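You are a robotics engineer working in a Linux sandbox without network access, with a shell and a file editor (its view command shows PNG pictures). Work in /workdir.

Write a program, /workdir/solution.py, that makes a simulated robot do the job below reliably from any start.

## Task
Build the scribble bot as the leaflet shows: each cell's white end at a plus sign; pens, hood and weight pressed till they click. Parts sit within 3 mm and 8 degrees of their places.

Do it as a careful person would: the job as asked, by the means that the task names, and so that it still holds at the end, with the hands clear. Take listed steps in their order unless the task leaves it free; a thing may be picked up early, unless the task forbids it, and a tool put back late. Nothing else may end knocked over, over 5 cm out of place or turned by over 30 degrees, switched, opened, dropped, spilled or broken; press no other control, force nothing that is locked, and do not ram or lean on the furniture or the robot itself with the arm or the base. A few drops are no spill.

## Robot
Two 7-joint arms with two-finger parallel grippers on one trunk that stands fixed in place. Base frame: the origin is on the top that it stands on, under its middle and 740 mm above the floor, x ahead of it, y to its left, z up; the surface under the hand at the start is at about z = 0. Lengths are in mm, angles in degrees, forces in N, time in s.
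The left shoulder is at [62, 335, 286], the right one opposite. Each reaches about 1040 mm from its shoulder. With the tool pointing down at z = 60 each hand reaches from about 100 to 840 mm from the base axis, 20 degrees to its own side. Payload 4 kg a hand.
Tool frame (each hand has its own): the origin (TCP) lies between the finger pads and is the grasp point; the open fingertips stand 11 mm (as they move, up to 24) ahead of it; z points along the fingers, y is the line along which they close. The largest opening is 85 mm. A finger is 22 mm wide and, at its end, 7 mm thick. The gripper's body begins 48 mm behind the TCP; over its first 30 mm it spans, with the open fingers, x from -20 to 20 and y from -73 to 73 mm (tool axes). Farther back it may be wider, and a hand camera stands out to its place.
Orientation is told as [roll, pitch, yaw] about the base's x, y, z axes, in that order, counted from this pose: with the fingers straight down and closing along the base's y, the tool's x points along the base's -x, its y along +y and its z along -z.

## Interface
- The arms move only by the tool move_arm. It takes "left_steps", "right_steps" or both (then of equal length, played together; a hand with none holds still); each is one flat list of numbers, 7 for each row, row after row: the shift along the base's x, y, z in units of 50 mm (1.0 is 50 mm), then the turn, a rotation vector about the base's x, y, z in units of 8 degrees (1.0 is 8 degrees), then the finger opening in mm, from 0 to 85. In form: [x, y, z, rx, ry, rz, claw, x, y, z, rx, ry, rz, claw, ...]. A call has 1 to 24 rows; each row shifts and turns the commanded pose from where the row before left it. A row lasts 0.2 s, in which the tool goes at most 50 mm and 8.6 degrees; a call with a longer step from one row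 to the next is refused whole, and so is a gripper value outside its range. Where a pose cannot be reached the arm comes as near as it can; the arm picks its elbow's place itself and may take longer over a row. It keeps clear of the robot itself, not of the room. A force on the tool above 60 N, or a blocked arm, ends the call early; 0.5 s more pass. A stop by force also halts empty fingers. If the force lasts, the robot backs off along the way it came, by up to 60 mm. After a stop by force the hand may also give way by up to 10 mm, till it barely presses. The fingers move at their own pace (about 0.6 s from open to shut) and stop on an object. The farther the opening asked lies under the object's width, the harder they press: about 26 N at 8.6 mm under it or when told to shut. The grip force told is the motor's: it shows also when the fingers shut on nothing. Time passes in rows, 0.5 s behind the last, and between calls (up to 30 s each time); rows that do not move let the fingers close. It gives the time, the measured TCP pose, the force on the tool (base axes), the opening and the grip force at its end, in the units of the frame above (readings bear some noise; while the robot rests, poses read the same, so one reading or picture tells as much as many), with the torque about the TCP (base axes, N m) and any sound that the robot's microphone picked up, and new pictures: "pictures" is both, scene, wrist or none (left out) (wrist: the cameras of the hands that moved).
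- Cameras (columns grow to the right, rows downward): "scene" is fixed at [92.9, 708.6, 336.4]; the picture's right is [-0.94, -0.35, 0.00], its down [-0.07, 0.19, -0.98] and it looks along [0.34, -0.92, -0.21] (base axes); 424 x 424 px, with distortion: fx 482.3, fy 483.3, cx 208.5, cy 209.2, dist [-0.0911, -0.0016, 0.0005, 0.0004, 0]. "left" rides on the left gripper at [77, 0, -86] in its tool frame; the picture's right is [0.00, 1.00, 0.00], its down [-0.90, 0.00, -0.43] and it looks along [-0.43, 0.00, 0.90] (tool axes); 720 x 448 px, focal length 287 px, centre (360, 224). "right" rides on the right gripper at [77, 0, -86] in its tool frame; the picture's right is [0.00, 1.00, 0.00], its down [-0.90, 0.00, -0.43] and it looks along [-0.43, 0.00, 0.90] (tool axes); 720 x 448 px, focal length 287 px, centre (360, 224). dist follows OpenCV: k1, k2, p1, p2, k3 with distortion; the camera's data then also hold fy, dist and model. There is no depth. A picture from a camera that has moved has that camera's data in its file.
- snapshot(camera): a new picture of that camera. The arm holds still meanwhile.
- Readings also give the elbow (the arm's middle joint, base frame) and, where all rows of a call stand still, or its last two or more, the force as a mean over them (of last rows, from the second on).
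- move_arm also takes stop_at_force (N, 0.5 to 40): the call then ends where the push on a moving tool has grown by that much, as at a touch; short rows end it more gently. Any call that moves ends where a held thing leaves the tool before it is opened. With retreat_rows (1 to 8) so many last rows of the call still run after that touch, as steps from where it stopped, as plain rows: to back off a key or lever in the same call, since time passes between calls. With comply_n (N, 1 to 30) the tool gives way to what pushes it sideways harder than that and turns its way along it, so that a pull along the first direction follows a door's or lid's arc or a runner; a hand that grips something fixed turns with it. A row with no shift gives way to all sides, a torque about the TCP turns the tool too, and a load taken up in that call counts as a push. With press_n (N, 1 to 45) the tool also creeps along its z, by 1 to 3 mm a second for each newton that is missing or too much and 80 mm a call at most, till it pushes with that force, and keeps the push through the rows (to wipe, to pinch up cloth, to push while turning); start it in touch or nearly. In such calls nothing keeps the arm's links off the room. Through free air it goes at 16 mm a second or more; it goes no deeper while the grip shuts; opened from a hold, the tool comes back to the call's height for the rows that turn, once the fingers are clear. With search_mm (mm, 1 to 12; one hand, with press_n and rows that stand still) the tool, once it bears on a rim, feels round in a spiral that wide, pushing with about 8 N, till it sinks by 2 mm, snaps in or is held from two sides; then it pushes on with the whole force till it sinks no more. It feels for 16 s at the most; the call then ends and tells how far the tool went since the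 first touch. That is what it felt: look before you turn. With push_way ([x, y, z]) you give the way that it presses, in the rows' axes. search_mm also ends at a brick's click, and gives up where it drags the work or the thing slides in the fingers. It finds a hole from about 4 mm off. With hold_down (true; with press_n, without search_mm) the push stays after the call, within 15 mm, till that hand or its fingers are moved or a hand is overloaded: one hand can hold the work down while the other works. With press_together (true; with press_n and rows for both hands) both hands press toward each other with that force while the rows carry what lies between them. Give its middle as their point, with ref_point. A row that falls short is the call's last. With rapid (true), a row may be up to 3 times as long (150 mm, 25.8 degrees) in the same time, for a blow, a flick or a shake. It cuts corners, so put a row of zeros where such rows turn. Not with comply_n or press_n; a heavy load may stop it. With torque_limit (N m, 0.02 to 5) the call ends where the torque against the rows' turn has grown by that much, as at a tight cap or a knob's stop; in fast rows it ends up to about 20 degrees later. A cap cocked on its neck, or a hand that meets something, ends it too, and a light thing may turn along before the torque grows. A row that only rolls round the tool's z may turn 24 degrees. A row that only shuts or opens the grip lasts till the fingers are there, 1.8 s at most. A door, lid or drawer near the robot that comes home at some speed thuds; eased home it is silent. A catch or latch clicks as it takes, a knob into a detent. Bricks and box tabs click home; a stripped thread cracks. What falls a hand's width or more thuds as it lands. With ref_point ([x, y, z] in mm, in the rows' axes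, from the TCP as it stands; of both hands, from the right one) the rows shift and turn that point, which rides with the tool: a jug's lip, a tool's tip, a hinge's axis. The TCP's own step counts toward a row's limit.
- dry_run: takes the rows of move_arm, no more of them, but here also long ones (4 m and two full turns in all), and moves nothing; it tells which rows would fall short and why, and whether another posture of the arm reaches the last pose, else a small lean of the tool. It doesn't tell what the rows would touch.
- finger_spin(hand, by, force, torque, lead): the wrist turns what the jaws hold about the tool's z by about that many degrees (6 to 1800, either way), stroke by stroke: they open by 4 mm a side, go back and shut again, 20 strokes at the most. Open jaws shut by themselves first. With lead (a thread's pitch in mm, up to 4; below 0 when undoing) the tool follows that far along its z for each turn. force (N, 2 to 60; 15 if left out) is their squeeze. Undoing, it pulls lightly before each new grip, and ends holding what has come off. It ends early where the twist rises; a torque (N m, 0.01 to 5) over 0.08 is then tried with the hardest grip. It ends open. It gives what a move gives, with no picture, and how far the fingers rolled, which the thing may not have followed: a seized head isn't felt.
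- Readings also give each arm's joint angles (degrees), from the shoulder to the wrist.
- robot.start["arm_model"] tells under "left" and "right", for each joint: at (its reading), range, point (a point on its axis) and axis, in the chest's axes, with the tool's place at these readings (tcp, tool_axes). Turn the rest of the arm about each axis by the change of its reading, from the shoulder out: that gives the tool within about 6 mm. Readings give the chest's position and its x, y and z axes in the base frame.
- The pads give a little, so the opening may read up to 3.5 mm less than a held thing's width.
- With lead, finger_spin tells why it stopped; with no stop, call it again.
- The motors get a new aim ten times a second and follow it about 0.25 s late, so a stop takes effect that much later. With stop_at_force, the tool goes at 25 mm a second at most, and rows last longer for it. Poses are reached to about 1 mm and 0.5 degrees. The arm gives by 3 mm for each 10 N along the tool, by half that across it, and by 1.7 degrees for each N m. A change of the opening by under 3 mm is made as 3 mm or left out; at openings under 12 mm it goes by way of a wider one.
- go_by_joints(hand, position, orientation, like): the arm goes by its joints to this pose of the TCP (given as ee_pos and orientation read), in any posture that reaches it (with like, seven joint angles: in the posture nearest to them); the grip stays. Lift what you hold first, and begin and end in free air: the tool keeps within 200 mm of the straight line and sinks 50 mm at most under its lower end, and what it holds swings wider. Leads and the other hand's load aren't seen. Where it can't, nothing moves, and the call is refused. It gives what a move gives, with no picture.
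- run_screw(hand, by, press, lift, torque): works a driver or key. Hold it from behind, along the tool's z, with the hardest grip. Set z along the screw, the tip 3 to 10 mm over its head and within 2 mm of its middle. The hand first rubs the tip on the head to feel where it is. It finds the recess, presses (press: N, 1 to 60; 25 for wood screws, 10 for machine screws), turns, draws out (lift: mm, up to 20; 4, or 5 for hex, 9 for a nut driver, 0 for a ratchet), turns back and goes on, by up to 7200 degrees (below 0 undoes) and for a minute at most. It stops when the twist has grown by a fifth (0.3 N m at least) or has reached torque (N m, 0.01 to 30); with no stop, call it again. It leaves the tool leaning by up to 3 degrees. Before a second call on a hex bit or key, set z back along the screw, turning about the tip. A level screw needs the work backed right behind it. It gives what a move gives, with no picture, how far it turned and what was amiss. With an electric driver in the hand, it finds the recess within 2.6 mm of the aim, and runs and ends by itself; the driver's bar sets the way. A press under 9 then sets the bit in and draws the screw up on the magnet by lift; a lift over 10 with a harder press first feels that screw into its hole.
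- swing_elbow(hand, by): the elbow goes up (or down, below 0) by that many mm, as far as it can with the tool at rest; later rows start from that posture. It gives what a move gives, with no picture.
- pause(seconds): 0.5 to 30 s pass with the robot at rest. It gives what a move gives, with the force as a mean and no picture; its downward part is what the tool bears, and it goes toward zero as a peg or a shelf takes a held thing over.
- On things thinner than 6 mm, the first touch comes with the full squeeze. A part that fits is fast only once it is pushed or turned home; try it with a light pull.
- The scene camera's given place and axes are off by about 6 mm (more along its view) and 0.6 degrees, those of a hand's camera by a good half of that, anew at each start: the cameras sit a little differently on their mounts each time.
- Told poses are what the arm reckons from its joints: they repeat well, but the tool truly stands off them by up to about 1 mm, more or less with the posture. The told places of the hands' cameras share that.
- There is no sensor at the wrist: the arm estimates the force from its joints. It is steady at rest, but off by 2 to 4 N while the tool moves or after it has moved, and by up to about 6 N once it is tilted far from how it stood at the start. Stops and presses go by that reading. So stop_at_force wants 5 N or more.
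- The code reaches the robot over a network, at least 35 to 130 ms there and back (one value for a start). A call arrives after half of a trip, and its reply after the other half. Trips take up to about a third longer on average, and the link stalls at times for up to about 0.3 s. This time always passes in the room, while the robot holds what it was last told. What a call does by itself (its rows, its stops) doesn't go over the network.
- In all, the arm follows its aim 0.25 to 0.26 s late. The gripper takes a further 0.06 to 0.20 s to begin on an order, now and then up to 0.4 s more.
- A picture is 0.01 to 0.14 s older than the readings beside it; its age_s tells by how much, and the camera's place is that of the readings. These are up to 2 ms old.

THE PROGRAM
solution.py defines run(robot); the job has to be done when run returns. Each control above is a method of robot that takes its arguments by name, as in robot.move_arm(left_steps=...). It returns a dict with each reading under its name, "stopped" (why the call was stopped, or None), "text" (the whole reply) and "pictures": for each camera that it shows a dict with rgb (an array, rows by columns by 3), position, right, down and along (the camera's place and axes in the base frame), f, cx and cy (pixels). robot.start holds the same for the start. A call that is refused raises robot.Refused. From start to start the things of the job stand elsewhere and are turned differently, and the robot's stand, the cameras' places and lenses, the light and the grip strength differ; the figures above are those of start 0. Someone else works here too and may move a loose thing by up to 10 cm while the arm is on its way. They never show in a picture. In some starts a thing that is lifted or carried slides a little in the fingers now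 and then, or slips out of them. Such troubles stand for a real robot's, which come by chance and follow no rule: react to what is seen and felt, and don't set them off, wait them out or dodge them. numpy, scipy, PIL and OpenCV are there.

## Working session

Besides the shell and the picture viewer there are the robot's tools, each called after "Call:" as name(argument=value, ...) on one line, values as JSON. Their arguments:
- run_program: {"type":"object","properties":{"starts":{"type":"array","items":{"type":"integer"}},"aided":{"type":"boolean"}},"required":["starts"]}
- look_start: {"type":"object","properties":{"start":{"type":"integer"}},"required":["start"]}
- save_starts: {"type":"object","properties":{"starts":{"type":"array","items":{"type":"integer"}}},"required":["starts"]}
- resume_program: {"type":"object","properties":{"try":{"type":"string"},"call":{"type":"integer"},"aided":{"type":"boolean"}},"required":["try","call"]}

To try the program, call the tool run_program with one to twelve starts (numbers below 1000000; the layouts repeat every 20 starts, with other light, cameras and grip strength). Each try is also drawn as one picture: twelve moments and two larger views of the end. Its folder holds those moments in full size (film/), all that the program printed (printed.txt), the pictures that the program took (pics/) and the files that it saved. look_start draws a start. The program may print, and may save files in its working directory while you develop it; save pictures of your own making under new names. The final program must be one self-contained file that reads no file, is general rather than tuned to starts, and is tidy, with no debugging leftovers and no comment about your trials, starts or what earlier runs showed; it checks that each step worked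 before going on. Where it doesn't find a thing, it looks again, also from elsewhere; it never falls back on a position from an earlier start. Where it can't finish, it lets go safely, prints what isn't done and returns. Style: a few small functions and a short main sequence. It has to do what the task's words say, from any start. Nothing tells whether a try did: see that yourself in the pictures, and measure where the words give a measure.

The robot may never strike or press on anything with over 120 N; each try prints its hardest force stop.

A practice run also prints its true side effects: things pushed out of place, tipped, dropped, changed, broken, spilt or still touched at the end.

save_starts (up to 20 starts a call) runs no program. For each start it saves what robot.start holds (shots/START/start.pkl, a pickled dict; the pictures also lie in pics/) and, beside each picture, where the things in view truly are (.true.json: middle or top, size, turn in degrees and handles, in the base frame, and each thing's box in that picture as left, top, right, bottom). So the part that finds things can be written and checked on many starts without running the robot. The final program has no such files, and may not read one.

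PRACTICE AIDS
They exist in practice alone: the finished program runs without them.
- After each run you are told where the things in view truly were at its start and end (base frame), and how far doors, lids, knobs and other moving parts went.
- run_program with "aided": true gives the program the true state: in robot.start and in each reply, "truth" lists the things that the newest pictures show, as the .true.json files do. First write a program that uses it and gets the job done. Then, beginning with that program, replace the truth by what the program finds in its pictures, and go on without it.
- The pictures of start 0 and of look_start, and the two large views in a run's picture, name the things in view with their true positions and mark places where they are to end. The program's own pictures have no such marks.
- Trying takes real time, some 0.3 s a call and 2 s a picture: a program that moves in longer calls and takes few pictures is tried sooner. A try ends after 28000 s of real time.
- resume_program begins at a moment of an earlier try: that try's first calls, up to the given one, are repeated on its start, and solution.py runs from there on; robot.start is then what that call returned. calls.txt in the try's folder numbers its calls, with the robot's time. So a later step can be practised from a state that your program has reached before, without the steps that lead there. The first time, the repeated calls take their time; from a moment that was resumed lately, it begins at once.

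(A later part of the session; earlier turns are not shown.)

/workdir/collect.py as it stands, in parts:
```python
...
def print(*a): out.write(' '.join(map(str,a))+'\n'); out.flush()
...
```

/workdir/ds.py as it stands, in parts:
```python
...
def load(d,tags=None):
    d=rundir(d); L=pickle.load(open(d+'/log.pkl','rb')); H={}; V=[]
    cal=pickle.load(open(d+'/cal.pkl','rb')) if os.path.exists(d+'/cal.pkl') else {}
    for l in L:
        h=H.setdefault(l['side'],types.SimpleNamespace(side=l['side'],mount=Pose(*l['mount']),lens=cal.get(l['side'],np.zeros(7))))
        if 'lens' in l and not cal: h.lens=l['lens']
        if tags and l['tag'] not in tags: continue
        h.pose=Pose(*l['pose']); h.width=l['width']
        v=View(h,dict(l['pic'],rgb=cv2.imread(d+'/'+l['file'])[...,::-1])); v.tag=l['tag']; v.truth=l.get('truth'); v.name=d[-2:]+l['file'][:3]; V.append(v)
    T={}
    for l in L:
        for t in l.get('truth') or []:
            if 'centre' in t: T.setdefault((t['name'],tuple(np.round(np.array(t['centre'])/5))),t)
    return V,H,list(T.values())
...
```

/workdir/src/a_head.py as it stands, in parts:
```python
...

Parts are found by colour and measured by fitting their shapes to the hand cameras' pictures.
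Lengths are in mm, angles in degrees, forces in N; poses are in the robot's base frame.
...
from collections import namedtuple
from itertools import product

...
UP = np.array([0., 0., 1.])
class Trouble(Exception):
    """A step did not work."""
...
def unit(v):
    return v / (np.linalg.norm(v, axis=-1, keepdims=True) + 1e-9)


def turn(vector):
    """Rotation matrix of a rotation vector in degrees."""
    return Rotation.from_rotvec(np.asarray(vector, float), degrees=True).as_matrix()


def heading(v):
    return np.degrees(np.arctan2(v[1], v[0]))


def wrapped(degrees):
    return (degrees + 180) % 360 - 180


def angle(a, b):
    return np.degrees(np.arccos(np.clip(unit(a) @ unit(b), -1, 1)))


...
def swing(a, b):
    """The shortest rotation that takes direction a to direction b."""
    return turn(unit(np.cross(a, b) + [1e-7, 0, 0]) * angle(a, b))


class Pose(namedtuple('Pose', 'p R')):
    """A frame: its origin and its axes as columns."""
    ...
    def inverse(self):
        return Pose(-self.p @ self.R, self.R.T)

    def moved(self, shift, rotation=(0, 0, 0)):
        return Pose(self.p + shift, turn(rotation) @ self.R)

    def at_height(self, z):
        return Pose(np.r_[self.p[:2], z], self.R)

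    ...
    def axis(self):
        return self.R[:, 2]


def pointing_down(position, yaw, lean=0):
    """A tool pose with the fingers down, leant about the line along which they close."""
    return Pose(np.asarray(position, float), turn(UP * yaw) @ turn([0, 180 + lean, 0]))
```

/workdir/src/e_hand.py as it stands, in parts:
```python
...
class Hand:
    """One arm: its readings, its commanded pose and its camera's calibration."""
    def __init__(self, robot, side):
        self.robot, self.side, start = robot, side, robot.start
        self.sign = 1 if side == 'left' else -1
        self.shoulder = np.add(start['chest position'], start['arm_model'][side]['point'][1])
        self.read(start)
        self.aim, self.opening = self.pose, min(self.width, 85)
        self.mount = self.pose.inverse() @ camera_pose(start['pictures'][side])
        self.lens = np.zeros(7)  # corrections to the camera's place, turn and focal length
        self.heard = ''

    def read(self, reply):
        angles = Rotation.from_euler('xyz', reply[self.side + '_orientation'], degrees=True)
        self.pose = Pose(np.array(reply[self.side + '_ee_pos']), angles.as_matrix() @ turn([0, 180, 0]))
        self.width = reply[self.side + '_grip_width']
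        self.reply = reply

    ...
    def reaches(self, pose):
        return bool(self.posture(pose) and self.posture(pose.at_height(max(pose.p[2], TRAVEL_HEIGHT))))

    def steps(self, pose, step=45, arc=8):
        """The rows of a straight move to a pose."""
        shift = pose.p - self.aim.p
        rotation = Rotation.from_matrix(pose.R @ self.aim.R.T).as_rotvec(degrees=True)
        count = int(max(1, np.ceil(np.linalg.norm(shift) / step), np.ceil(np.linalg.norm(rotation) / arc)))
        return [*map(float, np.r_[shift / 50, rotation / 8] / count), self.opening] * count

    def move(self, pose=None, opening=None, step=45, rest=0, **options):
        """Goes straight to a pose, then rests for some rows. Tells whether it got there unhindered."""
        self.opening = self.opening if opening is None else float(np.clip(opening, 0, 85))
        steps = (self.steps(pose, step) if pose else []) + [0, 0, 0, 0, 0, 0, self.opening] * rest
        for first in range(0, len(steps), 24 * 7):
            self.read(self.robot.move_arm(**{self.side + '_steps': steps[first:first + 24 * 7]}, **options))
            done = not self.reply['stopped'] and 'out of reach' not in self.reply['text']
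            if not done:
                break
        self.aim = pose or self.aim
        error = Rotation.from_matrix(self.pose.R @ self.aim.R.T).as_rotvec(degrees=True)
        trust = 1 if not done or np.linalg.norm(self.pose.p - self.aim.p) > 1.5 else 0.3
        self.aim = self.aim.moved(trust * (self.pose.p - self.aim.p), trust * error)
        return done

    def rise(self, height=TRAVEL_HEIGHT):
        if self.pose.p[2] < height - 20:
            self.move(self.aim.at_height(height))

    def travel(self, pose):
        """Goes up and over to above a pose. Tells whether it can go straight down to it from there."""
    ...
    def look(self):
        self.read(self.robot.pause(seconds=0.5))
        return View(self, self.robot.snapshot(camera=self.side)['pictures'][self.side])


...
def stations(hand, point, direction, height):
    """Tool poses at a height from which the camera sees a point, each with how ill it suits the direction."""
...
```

View /workdir/v/a.png

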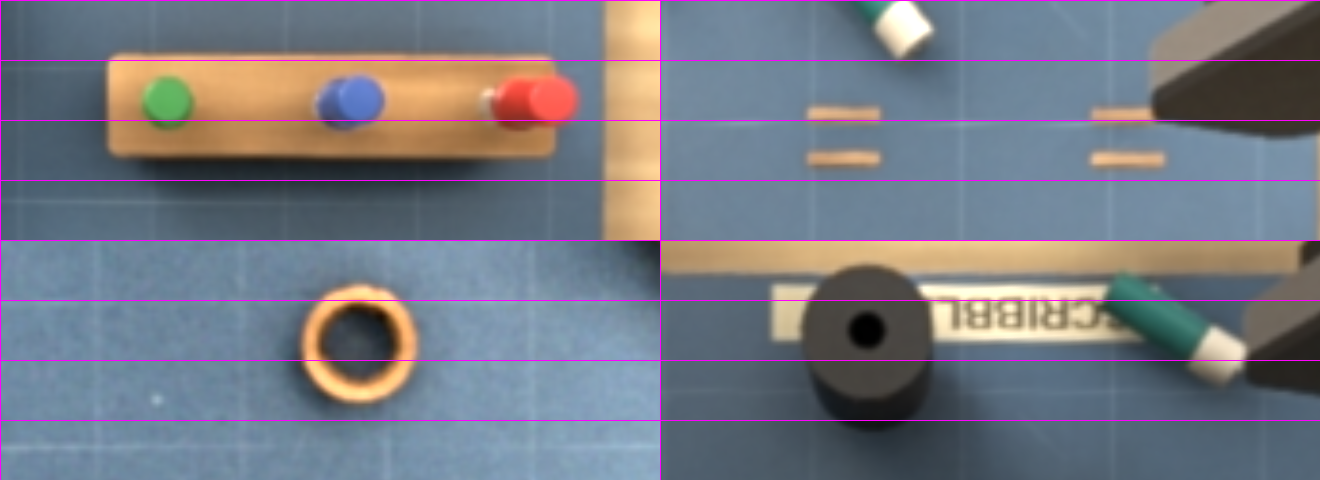

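```bash
cd /workdir && python3 - <<'E'
s=open('src/a_head.py').read()
s=s.replace("return Rotation.from_rotvec(np.asarray(vector, float), degrees=True).as_matrix()","return cv2.Rodrigues(np.radians(np.asarray(vector, float)))[0]")
s=s.replace('''def wrapped(degrees):
    return (degrees + 180) % 360 - 180


''','''def turn_between(a, b):
    """The rotation vector in degrees that takes axes a to axes b."""
    return Rotation.from_matrix(b @ a.T).as_rotvec(degrees=True)


''')
s=s.replace('''    def at_height(self, z):''','''    def spun(self, degrees):
        return Pose(self.p, self.R @ turn(UP * degrees))

    def at_height(self, z):''')
s=s.replace('''def pointing_down(''','''def level(x, y, z=0, yaw=0):
    return Pose(np.array([x, y, z], float), turn(UP * yaw))


def pointing_down(''')
open('src/a_head.py','w').write(s)
E
cat > src/b_shapes.py <<'E'
# ---------------------------------------------------------------- shapes

Drum = namedtuple('Drum', 'radius low high colour x y', defaults=(None, 0, 0))  # along z; a rim if it has no height
Shape = namedtuple('Shape', 'drums corners', defaults=((),))


def circle(radius, spacing):
    """Unit vectors round the z axis, about so far apart on that radius."""
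    angles = np.linspace(0, 2 * np.pi, int(2 * np.pi * radius / spacing) + 4, endpoint=False)
    return np.c_[np.cos(angles), np.sin(angles), 0 * angles]


def disc(x, y, radius, z, spacing=3):
    return circle(radius, spacing) * radius + [x, y, z]


def slab(x, y, half_x, half_y, z):
    return np.array([(x + a * half_x, y + b * half_y, z) for a, b in ((-1, -1), (1, -1), (1, 1), (-1, 1))], float)


def lines(corners, spacing):
    """Points along the sides of a polygon."""
    return np.vstack([np.linspace(a, b, int(np.linalg.norm(b - a) / spacing) + 1, endpoint=False)
                      for a, b in zip(corners, np.roll(corners, -1, 0))])


def hull(drum):
    return np.vstack([disc(drum.x, drum.y, drum.radius, z) for z in (drum.low, drum.high)])


def lowest(shape, R):
    """How far a shape reaches under its origin when it is turned by R."""
    return -min((hull(drum) @ R[2]).min() for drum in shape.drums)


def hidden(shape, points, eye):
    """Which points a shape's drums hide from an eye, all in the shape's frame."""
    ray, result = eye - points + 1e-6, np.zeros(len(points), bool)
    for drum in shape.drums:
        if drum.high > drum.low:
            ends = np.sort((np.array([[drum.low + 0.2], [drum.high - 0.2]]) - points[:, 2]) / ray[:, 2], axis=0)
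            offset = points[:, :2] - [drum.x, drum.y]
            nearest = -(offset * ray[:, :2]).sum(1) / (ray[:, :2] ** 2).sum(1)
            along = np.clip(nearest, np.maximum(ends[0], 0), ends[1])
            result |= (ends[1] > 0) & (np.hypot(*(offset + along[:, None] * ray[:, :2]).T) < drum.radius - 0.1)
    return result


def outline(shape, eye, spacing=2):
    """Points on the edges of a shape that an eye in its frame sees, and the edges' directions."""
    if not shape.drums:
        points = lines(shape.corners, 15)
        directions = np.roll(points, -1, 0) - points
        return points + directions / 2, unit(directions)
    pieces = []
    for drum in shape.drums:
        ring, middle = circle(drum.radius, spacing), np.array([drum.x, drum.y, 0])
        pieces += [(middle + ring * drum.radius + UP * z, np.cross(UP, ring)) for z in {drum.low, drum.high}]
        toward = (eye - middle) * [1, 1, 0]
        spread = np.degrees(np.arccos(min(1, drum.radius / np.linalg.norm(toward))))
        heights = np.arange(drum.low + spacing / 2, drum.high, spacing)[:, None] * UP
        pieces += [(middle + turn(UP * side) @ unit(toward) * drum.radius + heights, 0 * heights + UP)
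                   for side in (-spread, spread)]
    points, directions = map(np.vstack, zip(*pieces))
    seen = ~hidden(shape, points, eye)
    return points[seen], directions[seen]


def fingertips(opening):
    """How far the fingertips stand ahead of the TCP."""
    return np.sqrt(57.5 ** 2 - (37 - (85.4 - opening) / 2) ** 2) - 33


def gripper(opening):
    """Points on the fingers, the gripper's body, its camera and the wrist, in the tool frame."""
    tip, half, knuckle = fingertips(opening), opening / 2, 62 + 0.13 * opening
    fingers = [(0, 11, half + 7), (6, 11, half + 13), (22, 11, half + 13), (38, 11, half + 13), (45, 14, half + 30),
               (60, 20, half + 34), (77, 20, (half + 38 + knuckle) / 2), (95, 20, knuckle), (110, 20, knuckle)]
    slabs = [slab(0, side * (half + outer) / 2, wide, (outer - half) / 2, tip - back)
             for back, wide, outer in fingers for side in (-1, 1)]
    slabs += [slab(0, 0, 20, 40, -48), slab(70, 0, 25, 22, -75), slab(75, 0, 30, 22, -110), slab(-40, 0, 20, 25, -85)]
    return np.vstack([lines(corners, 6) for corners in slabs] + [disc(0, 0, 46, z, 12) for z in range(-80, -330, -40)])


# ---------------------------------------------------------------- the kit

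CELL = Shape([Drum(7, -24.7, 11, 'teal'), Drum(7, 11, 24.7, 'white')])
MOTOR = Shape([Drum(13.8, -18.7, 18.7, 'steel'), Drum(5, 18.7, 20.7), Drum(1.1, 20.7, 33.2), Drum(4, -24.3, -18.7)])
HOOD = Shape([Drum(20.3, -16.5, 16.5, 'black'), Drum(5.5, 16.5, 16.5), Drum(18.3, -16.5, -16.5)])
WEIGHT = Shape([Drum(6.7, -6, 6, 'orange', -9), Drum(7.4, -6, 6, 'brass', 9), Drum(4, -6, 2, 'orange', -0.5),
                Drum(1.5, -6, -6, x=-9)])
PENS = {colour: Shape([Drum(6.6, 15.7, 44.7, colour), Drum(8, 12, 15.7), Drum(6, -33, 12), Drum(1, -45, -33)])
        for colour in ('green', 'blue', 'red')}

# The deck and the board share their origin, which lies on the table; x points away from the robot.
SOCKETS = {'green': (0, -62), 'blue': (48, 48.5), 'red': (-48, 48.5)}
CUP, BAYS, BAY_Y = (0, -22), (16, -16), 32.2
DECK = Shape([Drum(radius, 73.5, 73.5, None, *place) for place in SOCKETS.values() for radius in (5.9, 9.5)]
             + [Drum(radius, 83.5, 83.5, None, *CUP) for radius in (13.9, 17.3)])
BOARD = Shape([], slab(0, 0, 150, 320, 12))
LEAFLET = Shape([], np.array([(0, -210, 2), (148, -210, 265), (148, 210, 265), (0, 210, 2)], float))
GROUNDS = (0, 12, 62.5)  # the tops of the table, the board and the deck's plate

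# What the hand has to keep clear of, as the tops of convex blocks.
DECK_BLOCKS = ([np.vstack([disc(*place, 14, 62.5) for place in SOCKETS.values()]), disc(*CUP, 20.5, 83.5)]
               + [disc(*place, 9.5, 73.5) for place in SOCKETS.values()]
               + [slab(x, BAY_Y + y, 11, 7, 74) for x in BAYS for y in (-22.5, 22.5)])
BOARD_BLOCKS = ([BOARD.corners, slab(55, 210, 17, 75, 56), disc(55, -160, 20, 25)]
                + [slab(x, y, 2.5, 12, 15) for x in (-62.5, -47.5) for y in (160, 255)]
                + [disc(290, y, 115, 130) for y in (-410, 410)])
LEAFLET_BLOCKS = [slab(100 + x / 2, 0, 100 - x / 2, 210, 1.8 * (x + 8)) for x in range(0, 148, 8)]
ROBOT_BLOCKS = [disc(0, 0, 70, 500), disc(60, 330, 50, 330), disc(60, -330, 50, 330)]

# A hold: the point between the pads, the width there, how far the fingertips pass that point,
# and the line along which they close (None: any line across the part's axis).
Hold = namedtuple('Hold', 'point width depth line', defaults=(None,))


class Part:
    """A part of the kit, and what is known of it."""

    def __init__(self, name, shape, holds, tilts, seat, entry, clicks=False, lean=25):
        self.name, self.shape, self.holds, self.clicks = name, shape, holds, clicks
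        self.tilts = tilts  # how it may rest: turns about its x
        self.seat, self.entry = seat, entry  # its place on the deck, and how far it sinks to get there
        self.lean = lean  # how far the tool may lean as it seats it
        self.round = all(drum.x == 0 for drum in shape.drums)
        self.pose, self.seated = None, False


def kit(plus_ends):
    """The parts in the leaflet's order. plus_ends tells for each bay which way along y its plus sign lies."""
    cell_holds = [Hold((0, 0, 0), 14, 4.5), Hold((0, 0, 0), 49.5, 4.5, (0, 0, 1))]
    weight_holds = [Hold((-9, 0, 0), 13.5, 4.5, (0, 1, 0)), Hold((0.3, 0, 0), 32, 4.5, (1, 0, 0))]
    return [
        *(Part('cell', CELL, cell_holds, (90,), level(x, BAY_Y, 69).moved(0, (-90 * end, 0, 0)), 14, lean=9)
          for x, end in zip(BAYS, plus_ends)),
        Part('motor', MOTOR, [Hold((0, 0, 10), 27.6, 8)], (0, 25, 90), level(*CUP, 86.8), 21),
        Part('hood', HOOD, [Hold((0, 0, 4), 40.6, 10)], (0, 25, 90, 180), level(*CUP, 92.5), 44, True),
        *(Part(colour + ' pen', PENS[colour], [Hold((0, 0, 32), 13.5, 11)], (0, 90), level(*place, 59), 60, True, 50)
          for colour, place in SOCKETS.items()),
        Part('weight', WEIGHT, weight_holds, (0, 90, 180, 270), level(CUP[0], CUP[1] - 9, 118, -90), 8, True)]


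E
cat > src/c_view.py <<'E'
# ---------------------------------------------------------------- pictures

# Ranges of log(red / green), log(blue / green) and log brightness, counted from the board's blue.
COLOURS = {
    'board': ((-0.08, 0.08), (-0.08, 0.06), (-1, 1)), 'yellow': ((0.3, 0.6), (-1.7, -0.85), (-1, 2)),
    'teal': ((-0.8, -0.17), (-0.3, -0.15), (-1, 2)), 'white': ((0.2, 0.31), (-0.32, -0.2), (0.3, 2)),
    'steel': ((0.17, 0.27), (-0.27, -0.16), (-0.1, 2)), 'black': ((0.19, 0.3), (-0.26, -0.15), (-3, -0.3)),
    'orange': ((0.66, 1.2), (-1.3, -0.55), (-1, 2)), 'brass': ((0.28, 0.46), (-0.8, -0.55), (-1, 2)),
    'green': ((-0.7, -0.22), (-1, -0.52), (-1, 2)), 'blue': ((-0.45, 0.08), (0.2, 0.6), (-1, 2)),
    'red': ((0.8, 1.7), (-0.45, -0.12), (-1, 2))}


def sample(image, pixels):
    """An image's values at pixel positions of any shape; zero outside it."""
    flat = np.asarray(pixels, np.float32).reshape(-1, 2)
    padded = np.resize(flat, (len(flat) // 500 + 1, 500, 2))
    values = cv2.remap(image, padded, None, cv2.INTER_LINEAR).reshape(-1, *image.shape[2:])
    return values[:len(flat)].reshape(np.shape(pixels)[:-1] + image.shape[2:])


def blurred(image, sigma):
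    return cv2.GaussianBlur(image.astype(np.float32), (0, 0), sigma)


class View:
    """A picture of a hand's camera, with the hand's pose and the things that may stand in the way."""

    def __init__(self, hand, picture):
        self.hand, self.tool, self.width, self.screens = hand, hand.pose, min(hand.width, 85), []
        self.focal, self.centre = picture['f'], np.array([picture['cx'], picture['cy']])
        self.rgb = blurred(picture['rgb'], 0.6)
        red, green, blue = np.log(self.rgb + 4).transpose(2, 0, 1)
        self.tones = np.dstack([red - green, blue - green, (red + green + blue) / 3])
        dx, dy = (cv2.Sobel(np.log(self.rgb + 15), -1, *order, scale=1 / 8) for order in ((1, 0), (0, 1)))
        energy = (dx ** 2 + dy ** 2).sum(2, keepdims=True)
        self.faint = np.sqrt(0.03 ** 2 + 4 * np.median(energy))  # the contrast of a barely visible edge
        doubled = np.dstack([(dx ** 2 - dy ** 2).sum(2), 2 * (dx * dy).sum(2)])  # cosine and sine of twice its angle
        self.grain = blurred(doubled / (energy + self.faint ** 2), 0.8)

    def camera(self):
        lens = self.hand.lens
        return self.tool @ self.hand.mount @ Pose(lens[:3], turn(lens[3:6]))

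    def project(self, points):
        seen = self.camera().inverse()(points)
        return seen[..., :2] / np.maximum(seen[..., 2:], 1) * self.focal * (1 + self.hand.lens[6] / 100) + self.centre

    def shows(self, points):
        """Which points are in the picture and not behind the fingers or other things."""
        eye, local = self.hand.mount.p, self.tool.inverse()(points)
        share = np.minimum(1, (fingertips(self.width) - eye[2]) / np.maximum(local[:, 2] - eye[2], 1e-3))
        passing = eye + share[:, None] * (local - eye)
        shown = (passing[:, 0] > 13) | ((abs(passing[:, 1]) < self.width / 2 + 2) & (passing[:, 0] > -45))
        for shape, pose in self.screens:
            shown &= ~hidden(shape, pose.inverse()(points), pose.inverse()(self.camera().p))
        return shown & (abs(self.project(points) - self.centre) < self.centre - 4).all(1)

    def likeness(self, colour, pixels):
        """How much some pixels have a colour, 0 to 1."""
        tones = sample(self.tones, pixels) - self.hand.board_tone
        excess = (tones - np.clip(tones, *np.transpose(COLOURS[colour]))) / [0.05, 0.05, 0.25]
        return np.exp(-(excess ** 2).sum(-1))

    def trace(self, shape, pose):
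        """The visible edges of a shape: points in its frame, their pixels and the normals there."""
        points, directions = outline(shape, pose.inverse()(self.camera().p))
        shown = self.shows(pose(points))
        pixels, ahead = self.project(pose([points[shown], (points + 0.1 * directions)[shown]]))
        return points[shown], pixels, unit(ahead - pixels)[:, ::-1] * [1, -1]

    def edges(self, shape, pose, reach):
        """Where the picture has an edge near each point of a shape's outline, and how distinct it is."""
        points, pixels, normals = self.trace(shape, pose)
        offsets = np.arange(-reach - 0.75, reach + 0.8, 0.25)
        across = pixels[:, None] + offsets[:, None] * normals[:, None]
        profile = np.mean([sample(self.rgb, across + k * normals[:, None, ::-1] * [1, -1]) for k in (-1, 0, 1)], 0)
        slope = np.linalg.norm(profile[:, 4:] - profile[:, :-4], axis=2)
        before, here, after = slope[:, :-2], slope[:, 1:-1], slope[:, 2:]
        contrast = here / (profile[:, 3:-3].mean(2) + 15)
        clarity = contrast ** 2 / (contrast ** 2 + self.faint ** 2) * (here >= np.maximum(before, after))
        best = np.arange(len(points)), np.argmax(clarity * contrast ** 0.3 * np.exp(-(offsets[3:-3] / reach) ** 2), 1)
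        between = ((before - after) / (before - 2 * here + after - 1e-6))[best] / 8
        found = pixels + (offsets[3:-3][best[1]] + np.clip(between, -0.2, 0.2))[:, None] * normals
        return self, points, found, normals, clarity[best]


E
cat > src/d_fit.py <<'E'
# ---------------------------------------------------------------- fitting shapes to pictures

def grid(reach, step):
    """Level shifts that fill a disc."""
    line = np.arange(-(reach // step), reach // step + 1) * step
    return np.array([(x, y, 0.) for x, y in product(line, line) if np.hypot(x, y) <= reach])


def match(shape, pose, views, shifts=np.zeros((1, 3))):
    """How well the pictures show a shape's edges and colours at a pose, for each of some shifts of it."""
    def shifted(view, points):
        pixels = view.project(points)
        return pixels + np.tensordot(shifts, view.project(points + np.eye(3)[:, None]) - pixels, 1)

    edges, colours = [np.zeros((len(shifts), 20))], [np.zeros((len(shifts), 1))]
    for view in views:
        points, _, normals = view.trace(shape, pose)
        doubled = np.c_[normals[:, 0] ** 2 - normals[:, 1] ** 2, 2 * normals.prod(1)]
        edges.append(np.einsum('snk,nk->sn', sample(view.grain, shifted(view, pose(points))), doubled))
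        for drum in shape.drums:
            if drum.colour:
                core = pose([(drum.x, drum.y, z) for z in np.linspace(drum.low, drum.high, 7)[1::2]])
                colours.append(view.likeness(drum.colour, shifted(view, core[view.shows(core)])))
    return np.hstack(edges).mean(1) + 0.4 * np.hstack(colours).mean(1)


def search(shape, poses, views, shifts):
    """Each pose at its best shift, the best matching first."""
    scores = [match(shape, pose, views, shifts) for pose in poses]
    order = np.argsort([-score.max() for score in scores])
    return [poses[i].moved(shifts[scores[i].argmax()]) for i in order]


def solve(edges, pose, prior, spread, hand=None):
    """The pose that best meets some edges and lies within a spread (shift, turn) of a prior one.

    With a hand, its camera's calibration is adjusted too.
    """
    def misfit(x):
        if hand:
            hand.lens = x[6:]
        trial = prior.moved(x[:3], x[3:6])
        errors = [((view.project(trial(points)) - found) * normals).sum(1) for view, points, found, normals, _ in edges]
        return np.concatenate([np.arctan(error) * weight for error, weight in zip(errors, weights)] + [x / spread])

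    weights = [edge[4] * 12 / np.sqrt(len(edge[4]) + 20) for edge in edges]
    start = np.r_[pose.p - prior.p, turn_between(prior.R, pose.R)]
    if hand:
        start, spread = np.r_[start, hand.lens], np.r_[spread, 3, 3, 3, 0.4, 0.4, 0.4, 0.7]
    step = least_squares(lambda x: misfit(start + x), 0 * start, max_nfev=8, ftol=1e-3, x_scale=10).x
    misfit(start + step)
    return prior.moved((start + step)[:3], (start + step)[3:6])


def fit(shape, prior, views, spread, reaches=(3, 2, 1.5), hand=None):
    """Settles a shape on the edges near a pose."""
    pose = prior
    for reach in reaches:
        pose = solve([view.edges(shape, pose, reach) for view in views], pose, prior, spread, hand)
    return pose


def ground_map(colour, views, points, leaflet=None):
    """How much the pictures agree that each point of a grid has a colour. The leaflet's prints don't count."""
    flat, total, count = points.reshape(-1, 3), 0, 0.3
    for view in views:
        shown = view.shows(flat)
        if leaflet:
            eye, local = leaflet.inverse()(view.camera().p), leaflet.inverse()(flat)
            normal = np.cross(*np.diff(LEAFLET.corners[:3], axis=0))
            hit = eye + (local - eye) * (eye @ normal / ((eye - local) @ normal))[:, None]
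            shown &= ~((abs(hit[:, 1]) < 215) & (hit[:, 2] > -5) & (hit[:, 2] < eye[2]))
        total, count = total + view.likeness(colour, view.project(flat)) * shown, count + shown
    return (total / count).reshape(points.shape[:-1])


def peaks(strength, points, count):
    """The points at the highest peaks of a map, at least 25 mm apart."""
    for _ in range(count):
        if strength.max() > 0.06:
            place = points[np.unravel_index(strength.argmax(), strength.shape)]
            strength = strength * (np.linalg.norm((points - place)[..., :2], axis=-1) > 25)
            yield place


def attitudes(part):
    """The ways a part may rest, without those that look alike."""
    marks = np.array([[drum.x, drum.y, drum.high] for drum in part.shape.drums])
    turns = (turn(UP * yaw) @ turn([tilt, 0, 0]) for tilt in part.tilts for yaw in range(0, 360, 45 if tilt % 90 else 15))
    return list({tuple(np.round(marks @ R.T, 1).ravel() + 0): R for R in turns}.values())


def at_rest(part, pose):
    """A fitted pose, levelled and set on the ground where it nearly is so."""
    ups = [turn([tilt, 0, 0])[2] for tilt in part.tilts if tilt % 90 == 0]
    if part.round:
        ups = [turn(UP * (heading(pose.R[2]) - 90)) @ up for up in ups]
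    up = pose.R @ max(ups, key=lambda up: up @ pose.R[2])
    R = swing(up, UP) @ pose.R if angle(up, UP) < 6 else pose.R
    height = min((ground + lowest(part.shape, R) for ground in GROUNDS), key=lambda z: abs(z - pose.p[2]))
    return Pose(pose.p, R).at_height(height if abs(height - pose.p[2]) < 4 else pose.p[2])


def recognise(part, place, grounds, views):
    """The best match and pose for a part whose coloured patch was seen at a place."""
    shape, patch = part.shape, part.shape.drums[0]
    views = sorted(views, key=lambda v: np.linalg.norm(v.camera().p - place) + 1e3 * ~v.shows(place[None])[0])[:3]
    middle = np.array([patch.x, patch.y, (patch.low + patch.high) / 2])
    poses = [Pose(place - R @ middle, R).at_height(z + lowest(shape, R)) for R in attitudes(part) for z in grounds]
    fits = [fit(shape, pose, views, (3, 3, 3, 10, 10, 10)) for pose in search(shape, poses, views, grid(14, 2))[:6]]
    scores = [match(shape, pose, views)[0] + 0.005 * pose.axis[2] for pose in fits]
    return max(scores), at_rest(part, fits[np.argmax(scores)])


E
cat > src/f_bench.py <<'E'
# ---------------------------------------------------------------- the bench

class Relief:
    """The heights of the things on the table, widened by each of four margins."""

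    ORIGIN, MARGINS = np.array([150, 750]), (1, 3, 5, 8)

    def __init__(self, blocks):
        self.plain = np.zeros((1500, 1000), np.float32)
        for block in sorted(blocks, key=lambda block: block[:, 2].max()):
            corners = cv2.convexHull(np.round(block[:, :2] + self.ORIGIN).astype(np.int32))
            cv2.fillConvexPoly(self.plain, corners, block[:, 2].max())
        kernels = (cv2.getStructuringElement(cv2.MORPH_ELLIPSE, (2 * margin + 1,) * 2) for margin in self.MARGINS)
        self.widened = np.dstack([cv2.dilate(self.plain, kernel) for kernel in kernels])

    def heights(self, points):
        return sample(self.plain, np.round(points[..., :2] + self.ORIGIN))

    def gaps(self, points):
        """For each margin, how far the points stay over the things."""
        return (points[:, 2:] - sample(self.widened, points[:, :2] + self.ORIGIN)).min(0)

    def cleared(self, tool, body, most):
        """A tool pose, raised clear of the things by so much at most, with a cost for how tight it is."""
        lifts = np.maximum(0, 1.2 - self.gaps(tool(body)))
        costs = np.where(lifts <= most, [45, 15, 5, 0] + 4 * lifts, np.inf)
        return costs.min(), tool.moved(UP * lifts[costs.argmin()])

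    def room(self, points):
        """How far the bare board reaches round each point."""
        distances = cv2.distanceTransform(np.uint8(abs(self.plain - GROUNDS[1]) < 0.5), cv2.DIST_L2, 5)
        return sample(distances, points[:, :2] + self.ORIGIN)


class Bench:
    """The hands, and where the deck, the board, the leaflet and the parts are."""

    def __init__(self, robot):
        self.hands = [Hand(robot, 'left'), Hand(robot, 'right')]
        self.busy = self.deck = self.board = self.leaflet = None
        self.parts = kit((1, -1))

    def relief(self, without=None):
        fixed = ((self.deck, DECK_BLOCKS), (self.board, BOARD_BLOCKS), (self.leaflet, LEAFLET_BLOCKS))
        loose = [part.pose(hull(drum)) for part in self.parts if part.pose and part is not without
                 for drum in part.shape.drums]
        return Relief(ROBOT_BLOCKS + loose + [pose(block) for pose, blocks in fixed for block in blocks])

    def screens(self, without=None):
        return [(part.shape, part.pose) for part in self.parts if part.seated and part is not without]

    def park(self, hand):
        hand.rise(380)
        y = (self.board.p[1] if self.board else 0) + hand.sign * 450
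        if not hand.travel(pointing_down([430, np.clip(y, -550, 550), 380], 150 * hand.sign)):
            raise Trouble(f'the {hand.side} hand did not get out of the way')

    def bring(self, hand, pose):
        """Takes a hand to above a pose, with the other out of its way."""
        if self.busy not in (None, hand):
            self.park(self.busy)
        self.busy = hand
        return hand.travel(pose)

    def effort(self, hand, point):
        return np.linalg.norm(point - hand.shoulder) / 10 + 10 * (hand is not self.busy)

    def look_at(self, point, directions, heights=(100, 160), subject=None):
        """Pictures of a point, as nearly along each direction as a hand can get."""
        relief, body, views = self.relief(subject), gripper(85), []
        for direction in directions:
            options = [(cost + self.effort(hand, point) + (height - heights[0]) / 4, hand, pose)
                       for hand, height in product(self.hands, heights)
                       for cost, pose in stations(hand, point, direction, height)]
            fit_ones = ((hand, pose) for _, hand, pose in sorted(options, key=lambda option: option[0])
                        if relief.gaps(pose(body))[-1] > 25 and hand.reaches(pose)
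                        and (not subject or relief.gaps(np.linspace(point, pose(hand.mount.p), 30)[3:])[1] > 0))
            for hand, pose in islice(fit_ones, 4):
                if self.bring(hand, pose) and hand.move(pose, opening=85):
                    views.append(hand.look())
                    break
        return views


def around(count, start=0, slant=0.55):
    """Downward directions from so many sides."""
    return [turn(UP * (start + 360 * k / count)) @ [slant, 0, -1] for k in range(count)]


# ---------------------------------------------------------------- finding things

FOUND = 0.5  # the least match of a part that is really there


def table_grid(frame, xs, ys, z):
    return frame(np.stack(np.meshgrid(np.arange(*xs, 4), np.arange(*ys, 4), [z]), -1)[:, :, 0])


def deck_in(view):
    """The deck's pose if a picture shows it: a yellow patch amid the board's blue."""
    points = table_grid(level(0, 0), (150, 600), (-450, 450), 62)
    strength = blurred(ground_map('yellow', [view], points), 5) * blurred(ground_map('board', [view], points), 20)
    for place in peaks(3 * strength, points, 2):
        poses = [level(*place[:2], yaw=yaw) for yaw in range(-24, 25, 4)]
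        pose = fit(DECK, search(DECK, poses, [view], grid(32, 2))[0], [view], (5, 5, 2, 0.1, 0.1, 3))
        if match(DECK, pose, [view])[0] > 0.3:
            return pose.at_height(0)


def find_deck(bench, start):
    """Looks for the deck in the first pictures, then from high over the table."""
    def views():
        yield from [View(hand, start['pictures'][hand.side]) for hand in bench.hands]
        for hand in bench.hands:
            bench.park(hand)
        for y, hand in product((0, 150, 300), bench.hands):
            if bench.bring(hand, pointing_down([380, hand.sign * y, 380], 90 * hand.sign, 20)):
                yield hand.look()

    bench.deck = bench.board = next(filter(None, map(deck_in, views())), None)
    if not bench.deck:
        raise Trouble('the deck is not to be seen')
    bench.leaflet = bench.board @ level(170, 0)
    for hand in bench.hands[::-1]:
        bench.park(hand)
    bench.busy = None


def calibrate(bench, hand):
    """Turns a hand over the deck to learn how its camera sits and sees colours. Gives the pictures."""
    views, deck = [], bench.deck
    for wrist, height in ((45, 150), (135, 235), (225, 150), (315, 235)):
        pose = pointing_down(deck.p + UP * height, heading(deck.p - hand.shoulder) + hand.sign * wrist)
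        if not (hand.reaches(pose) and bench.bring(hand, pose) and hand.move(pose, opening=85)):
            raise Trouble(f'the {hand.side} hand does not get over the deck')
        views.append(hand.look())
    starts = [search(DECK, [deck.spun(yaw) for yaw in (-2, 0, 2)], [view], grid(20, 1))[0] for view in views]
    edges = [view.edges(DECK, fit(DECK, pose, [view], (5, 5, 5, 0.2, 0.2, 3)), 1.5) for view, pose in zip(views, starts)]
    spread = (8, 8, 0.1, 0.4, 0.4, 3)
    deck = fit(DECK, solve(edges, deck, deck, spread, hand), views, spread, (2, 1.5), hand)
    if min(match(DECK, deck, [view])[0] for view in views) < 0.35:
        raise Trouble(f'the {hand.side} camera could not be calibrated')
    bench.deck = level(*deck.p[:2], yaw=heading(deck.R[:, 0]))
    points = bench.deck(grid(145, 5) + UP * GROUNDS[1])
    tones = np.vstack([sample(view.tones, view.project(points[view.shows(points)])) for view in views])
    hand.board_tone = np.median(tones[tones[:, 0] < tones[:, 1]], 0)
    return views


def plus_ends(bench, views):
    """For each bay, which way along the deck's y its red plus sign lies."""
    def redness(x, end):
        points = bench.deck(grid(2, 1) + [x, BAY_Y + 18 * end, GROUNDS[2]])
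        return np.mean([sample(view.tones, view.project(points))[:, 0] for view in views])

    return [1 if redness(x, 1) > redness(x, -1) else -1 for x in BAYS]


def survey(bench, attempt=0):
    """Pictures of the whole work area; each attempt takes them from another side."""
    places = [(x * side, y) for y, side in zip((-310, -105, 105, 310), (1, -1, 1, -1)) for x in (90, -110)]
    direction = around(1, 130 * attempt, 0.4 * bool(attempt))
    return [view for x, y in places for view in bench.look_at(bench.board([x, y, 12]), direction, (270,))]


def find_furniture(bench, views):
    bench.board = fit(BOARD, bench.deck, views, (2, 2, 0.01, 0.01, 0.01, 1), (6, 3, 2))
    shifts = np.array(list(product(range(-15, 16, 3), range(-120, 121, 3), [0])), float) @ bench.board.R.T
    poses = [bench.board @ level(178, 0, yaw=yaw) for yaw in range(-5, 6)]
    bench.leaflet = fit(LEAFLET, search(LEAFLET, poses, views, shifts)[0], views, (3, 3, 0.01, 0.01, 0.01, 1))


def spot(bench, part, views):
    """Where the pictures show a part: (match, pose) pairs, without the place of its twin."""
    patch, relief = part.shape.drums[0], bench.relief(part)
    layers = np.array([table_grid(bench.board, (-300, 240), (-460, 460), z) for z in (10, 30, 52, 75, 95)])
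    colour = ground_map(patch.colour, views, layers, bench.leaflet) * (layers[..., 2] > relief.heights(layers) - 4)
    strength = np.array([blurred(layer, patch.radius / 7) - blurred(layer, patch.radius / 2 + 2) for layer in colour])
    others = [other.pose.p for other in bench.parts if other.pose and other is not part]
    for place in peaks(strength, layers, 4):
        near = relief.heights(place + grid(30, 5))
        grounds = [ground for ground in GROUNDS if (near == ground).any()]
        if grounds:
            score, pose = recognise(part, place, grounds, views)
            if score > FOUND and all(np.linalg.norm(pose.p - other) > 10 for other in others):
                yield score, pose


def update(bench, part, views):
    """Sets a part's pose from some pictures. Tells whether they show it."""
    found = list(spot(bench, part, views))
    if found:
        expected = part.pose
        part.pose = max(found, key=lambda f: f[0] + 0.15 * bool(expected and np.linalg.norm(f[1].p - expected.p) < 15))[1]
    return bool(found)


def locate(bench, part, attempt):
    """Measures a part from close by. If it isn't where it was, the table is searched for it."""
    for search_round in range(4):
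        if part.pose:
            before = part.pose
            views = bench.look_at(before.p, around(3, 40 * (attempt + search_round)), subject=part)
            if not update(bench, part, views):
                part.pose = None
            elif np.linalg.norm(part.pose.p - before.p) < 30:
                return
        if not part.pose:
            update(bench, part, survey(bench, attempt + search_round + 1))
    raise Trouble(f'the {part.name} is not to be found')


E
sed -i 's/^from itertools import product/from itertools import islice, product/' src/a_head.py
python3 - <<'E'
s=open('/workdir/src/e_hand.py').read()
s=s.replace("        self.heard = ''\n","        self.board_tone = np.array([-0.18, 0.14, 4.3])  # the board's blue as this camera sees it\n")
s=s.replace("Rotation.from_matrix(pose.R @ self.aim.R.T).as_rotvec(degrees=True)","turn_between(self.aim.R, pose.R)").replace("Rotation.from_matrix(self.pose.R @ self.aim.R.T).as_rotvec(degrees=True)","turn_between(self.aim.R, self.pose.R)")
open('/workdir/src/e_hand.py','w').write(s)
s=open('/workdir/ds.py').read()
s=s.replace("lens=cal.get(l['side'],np.zeros(7))))","lens=cal.get(l['side'],np.zeros(7)),board_tone=l.get('tone',np.array([-.18,.14,4.3]))))").replace("if 'lens' in l and not cal: h.lens=l['lens']","if 'lens' in l and not cal: h.lens=l['lens']; h.board_tone=l['tone']")
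open('/workdir/ds.py','w').write(s)
E
cat > t11.py <<'E'
from ds import *
# deck in start pictures
for s in range(20):
    st=pickle.load(open(f'shots/{s}/start.pkl','rb')); rb=types.SimpleNamespace(start=st); o=[]; t0=time.time()
    for side in('left','right'):
        h=Hand(rb,side); v=View(h,st['pictures'][side]); P=deck_in(v)
        o.append((P.p[:2].round(),round(heading(P.R[:,0])),match(DECK,fit(DECK,P,[v],(5,5,2,.1,.1,3)),[v]).round(2)) if P else None)
    print(s,o,round(time.time()-t0,1))
E
python3 t11.py | sed 's/array//g'
```

```text
0 [(([334., -47.]), 0, ([0.72])), (([336., -47.]), -8, ([0.38]))] 0.3
1 [(([318.,  -1.]), 0, ([0.74])), (([334.,  -3.]), 0, ([0.73]))] 0.3
2 [(([331.,   2.]), 0, ([0.71])), (([322.,   5.]), 0, ([0.75]))] 0.3
3 [None, (([329., 104.]), 0, ([0.63]))] 0.2
4 [(([333.,  -0.]), 0, ([0.67])), (([331.,  -4.]), 0, ([0.72]))] 0.3
5 [(([284.,  48.]), 0, ([0.47])), (([278.,  49.]), 0, ([0.75]))] 0.3
6 [None, (([280.,  49.]), 0, ([0.69]))] 0.2
7 [(([327.,  48.]), -4, ([0.53])), (([324.,  54.]), 0, ([0.62]))] 0.3
8 [(([327.,   0.]), 0, ([0.59])), (([330.,   4.]), 0, ([0.71]))] 0.3
9 [(([328.,  -4.]), 0, ([0.73])), (([328.,  -0.]), 0, ([0.74]))] 0.2
10 [(([326.,  -0.]), 0, ([0.73])), (([324.,   1.]), 1, ([0.75]))] 0.3
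11 [(([333.,   4.]), 0, ([0.45])), (([330.,   3.]), 0, ([0.74]))] 0.3
12 [(([331.,  -0.]), 0, ([0.68])), (([327.,  -5.]), 0, ([0.75]))] 0.2
13 [(([336.,  -2.]), -20, ([0.32])), (([327.,  -2.]), 0, ([0.72]))] 0.3
14 [(([279., -56.]), 0, ([0.73])), None] 0.3
15 [(([ 330., -102.]), 0, ([0.73])), (([ 338., -104.]), -23, ([0.42]))] 0.2
16 [None, (([282.,  51.]), 0, ([0.73]))] 0.3
17 [(([299., -72.]), 24, ([0.52])), (([282., -51.]), 0, ([0.63]))] 0.4
18 [(([328.,   4.]), 0, ([0.74])), (([332.,  -1.]), 0, ([0.74]))] 0.3
19 [(([327.,   1.]), 0, ([0.76])), (([330.,   3.]), 0, ([0.75]))] 0.3
```

```bash
cd /workdir && ls && wc -l src/*.py
```

```text
cal0.pkl
collect.py
crops.py
dev0.py
ds.py
geo.py
mo.py
mont.py
out.txt
pics
pr.sh
res7.pkl
runs
shots
solution.py
src
src_old_hand.py
start0
t1.py
t10.py
t11.py
t2.py
t3.py
t4.py
t5.py
t6.py
t7.py
t8.py
t9.py
tab.py
v
   89 src/a_head.py
  144 src/b_shapes.py
   86 src/c_view.py
  114 src/d_fit.py
  107 src/e_hand.py
  212 src/f_bench.py
  752 total
```

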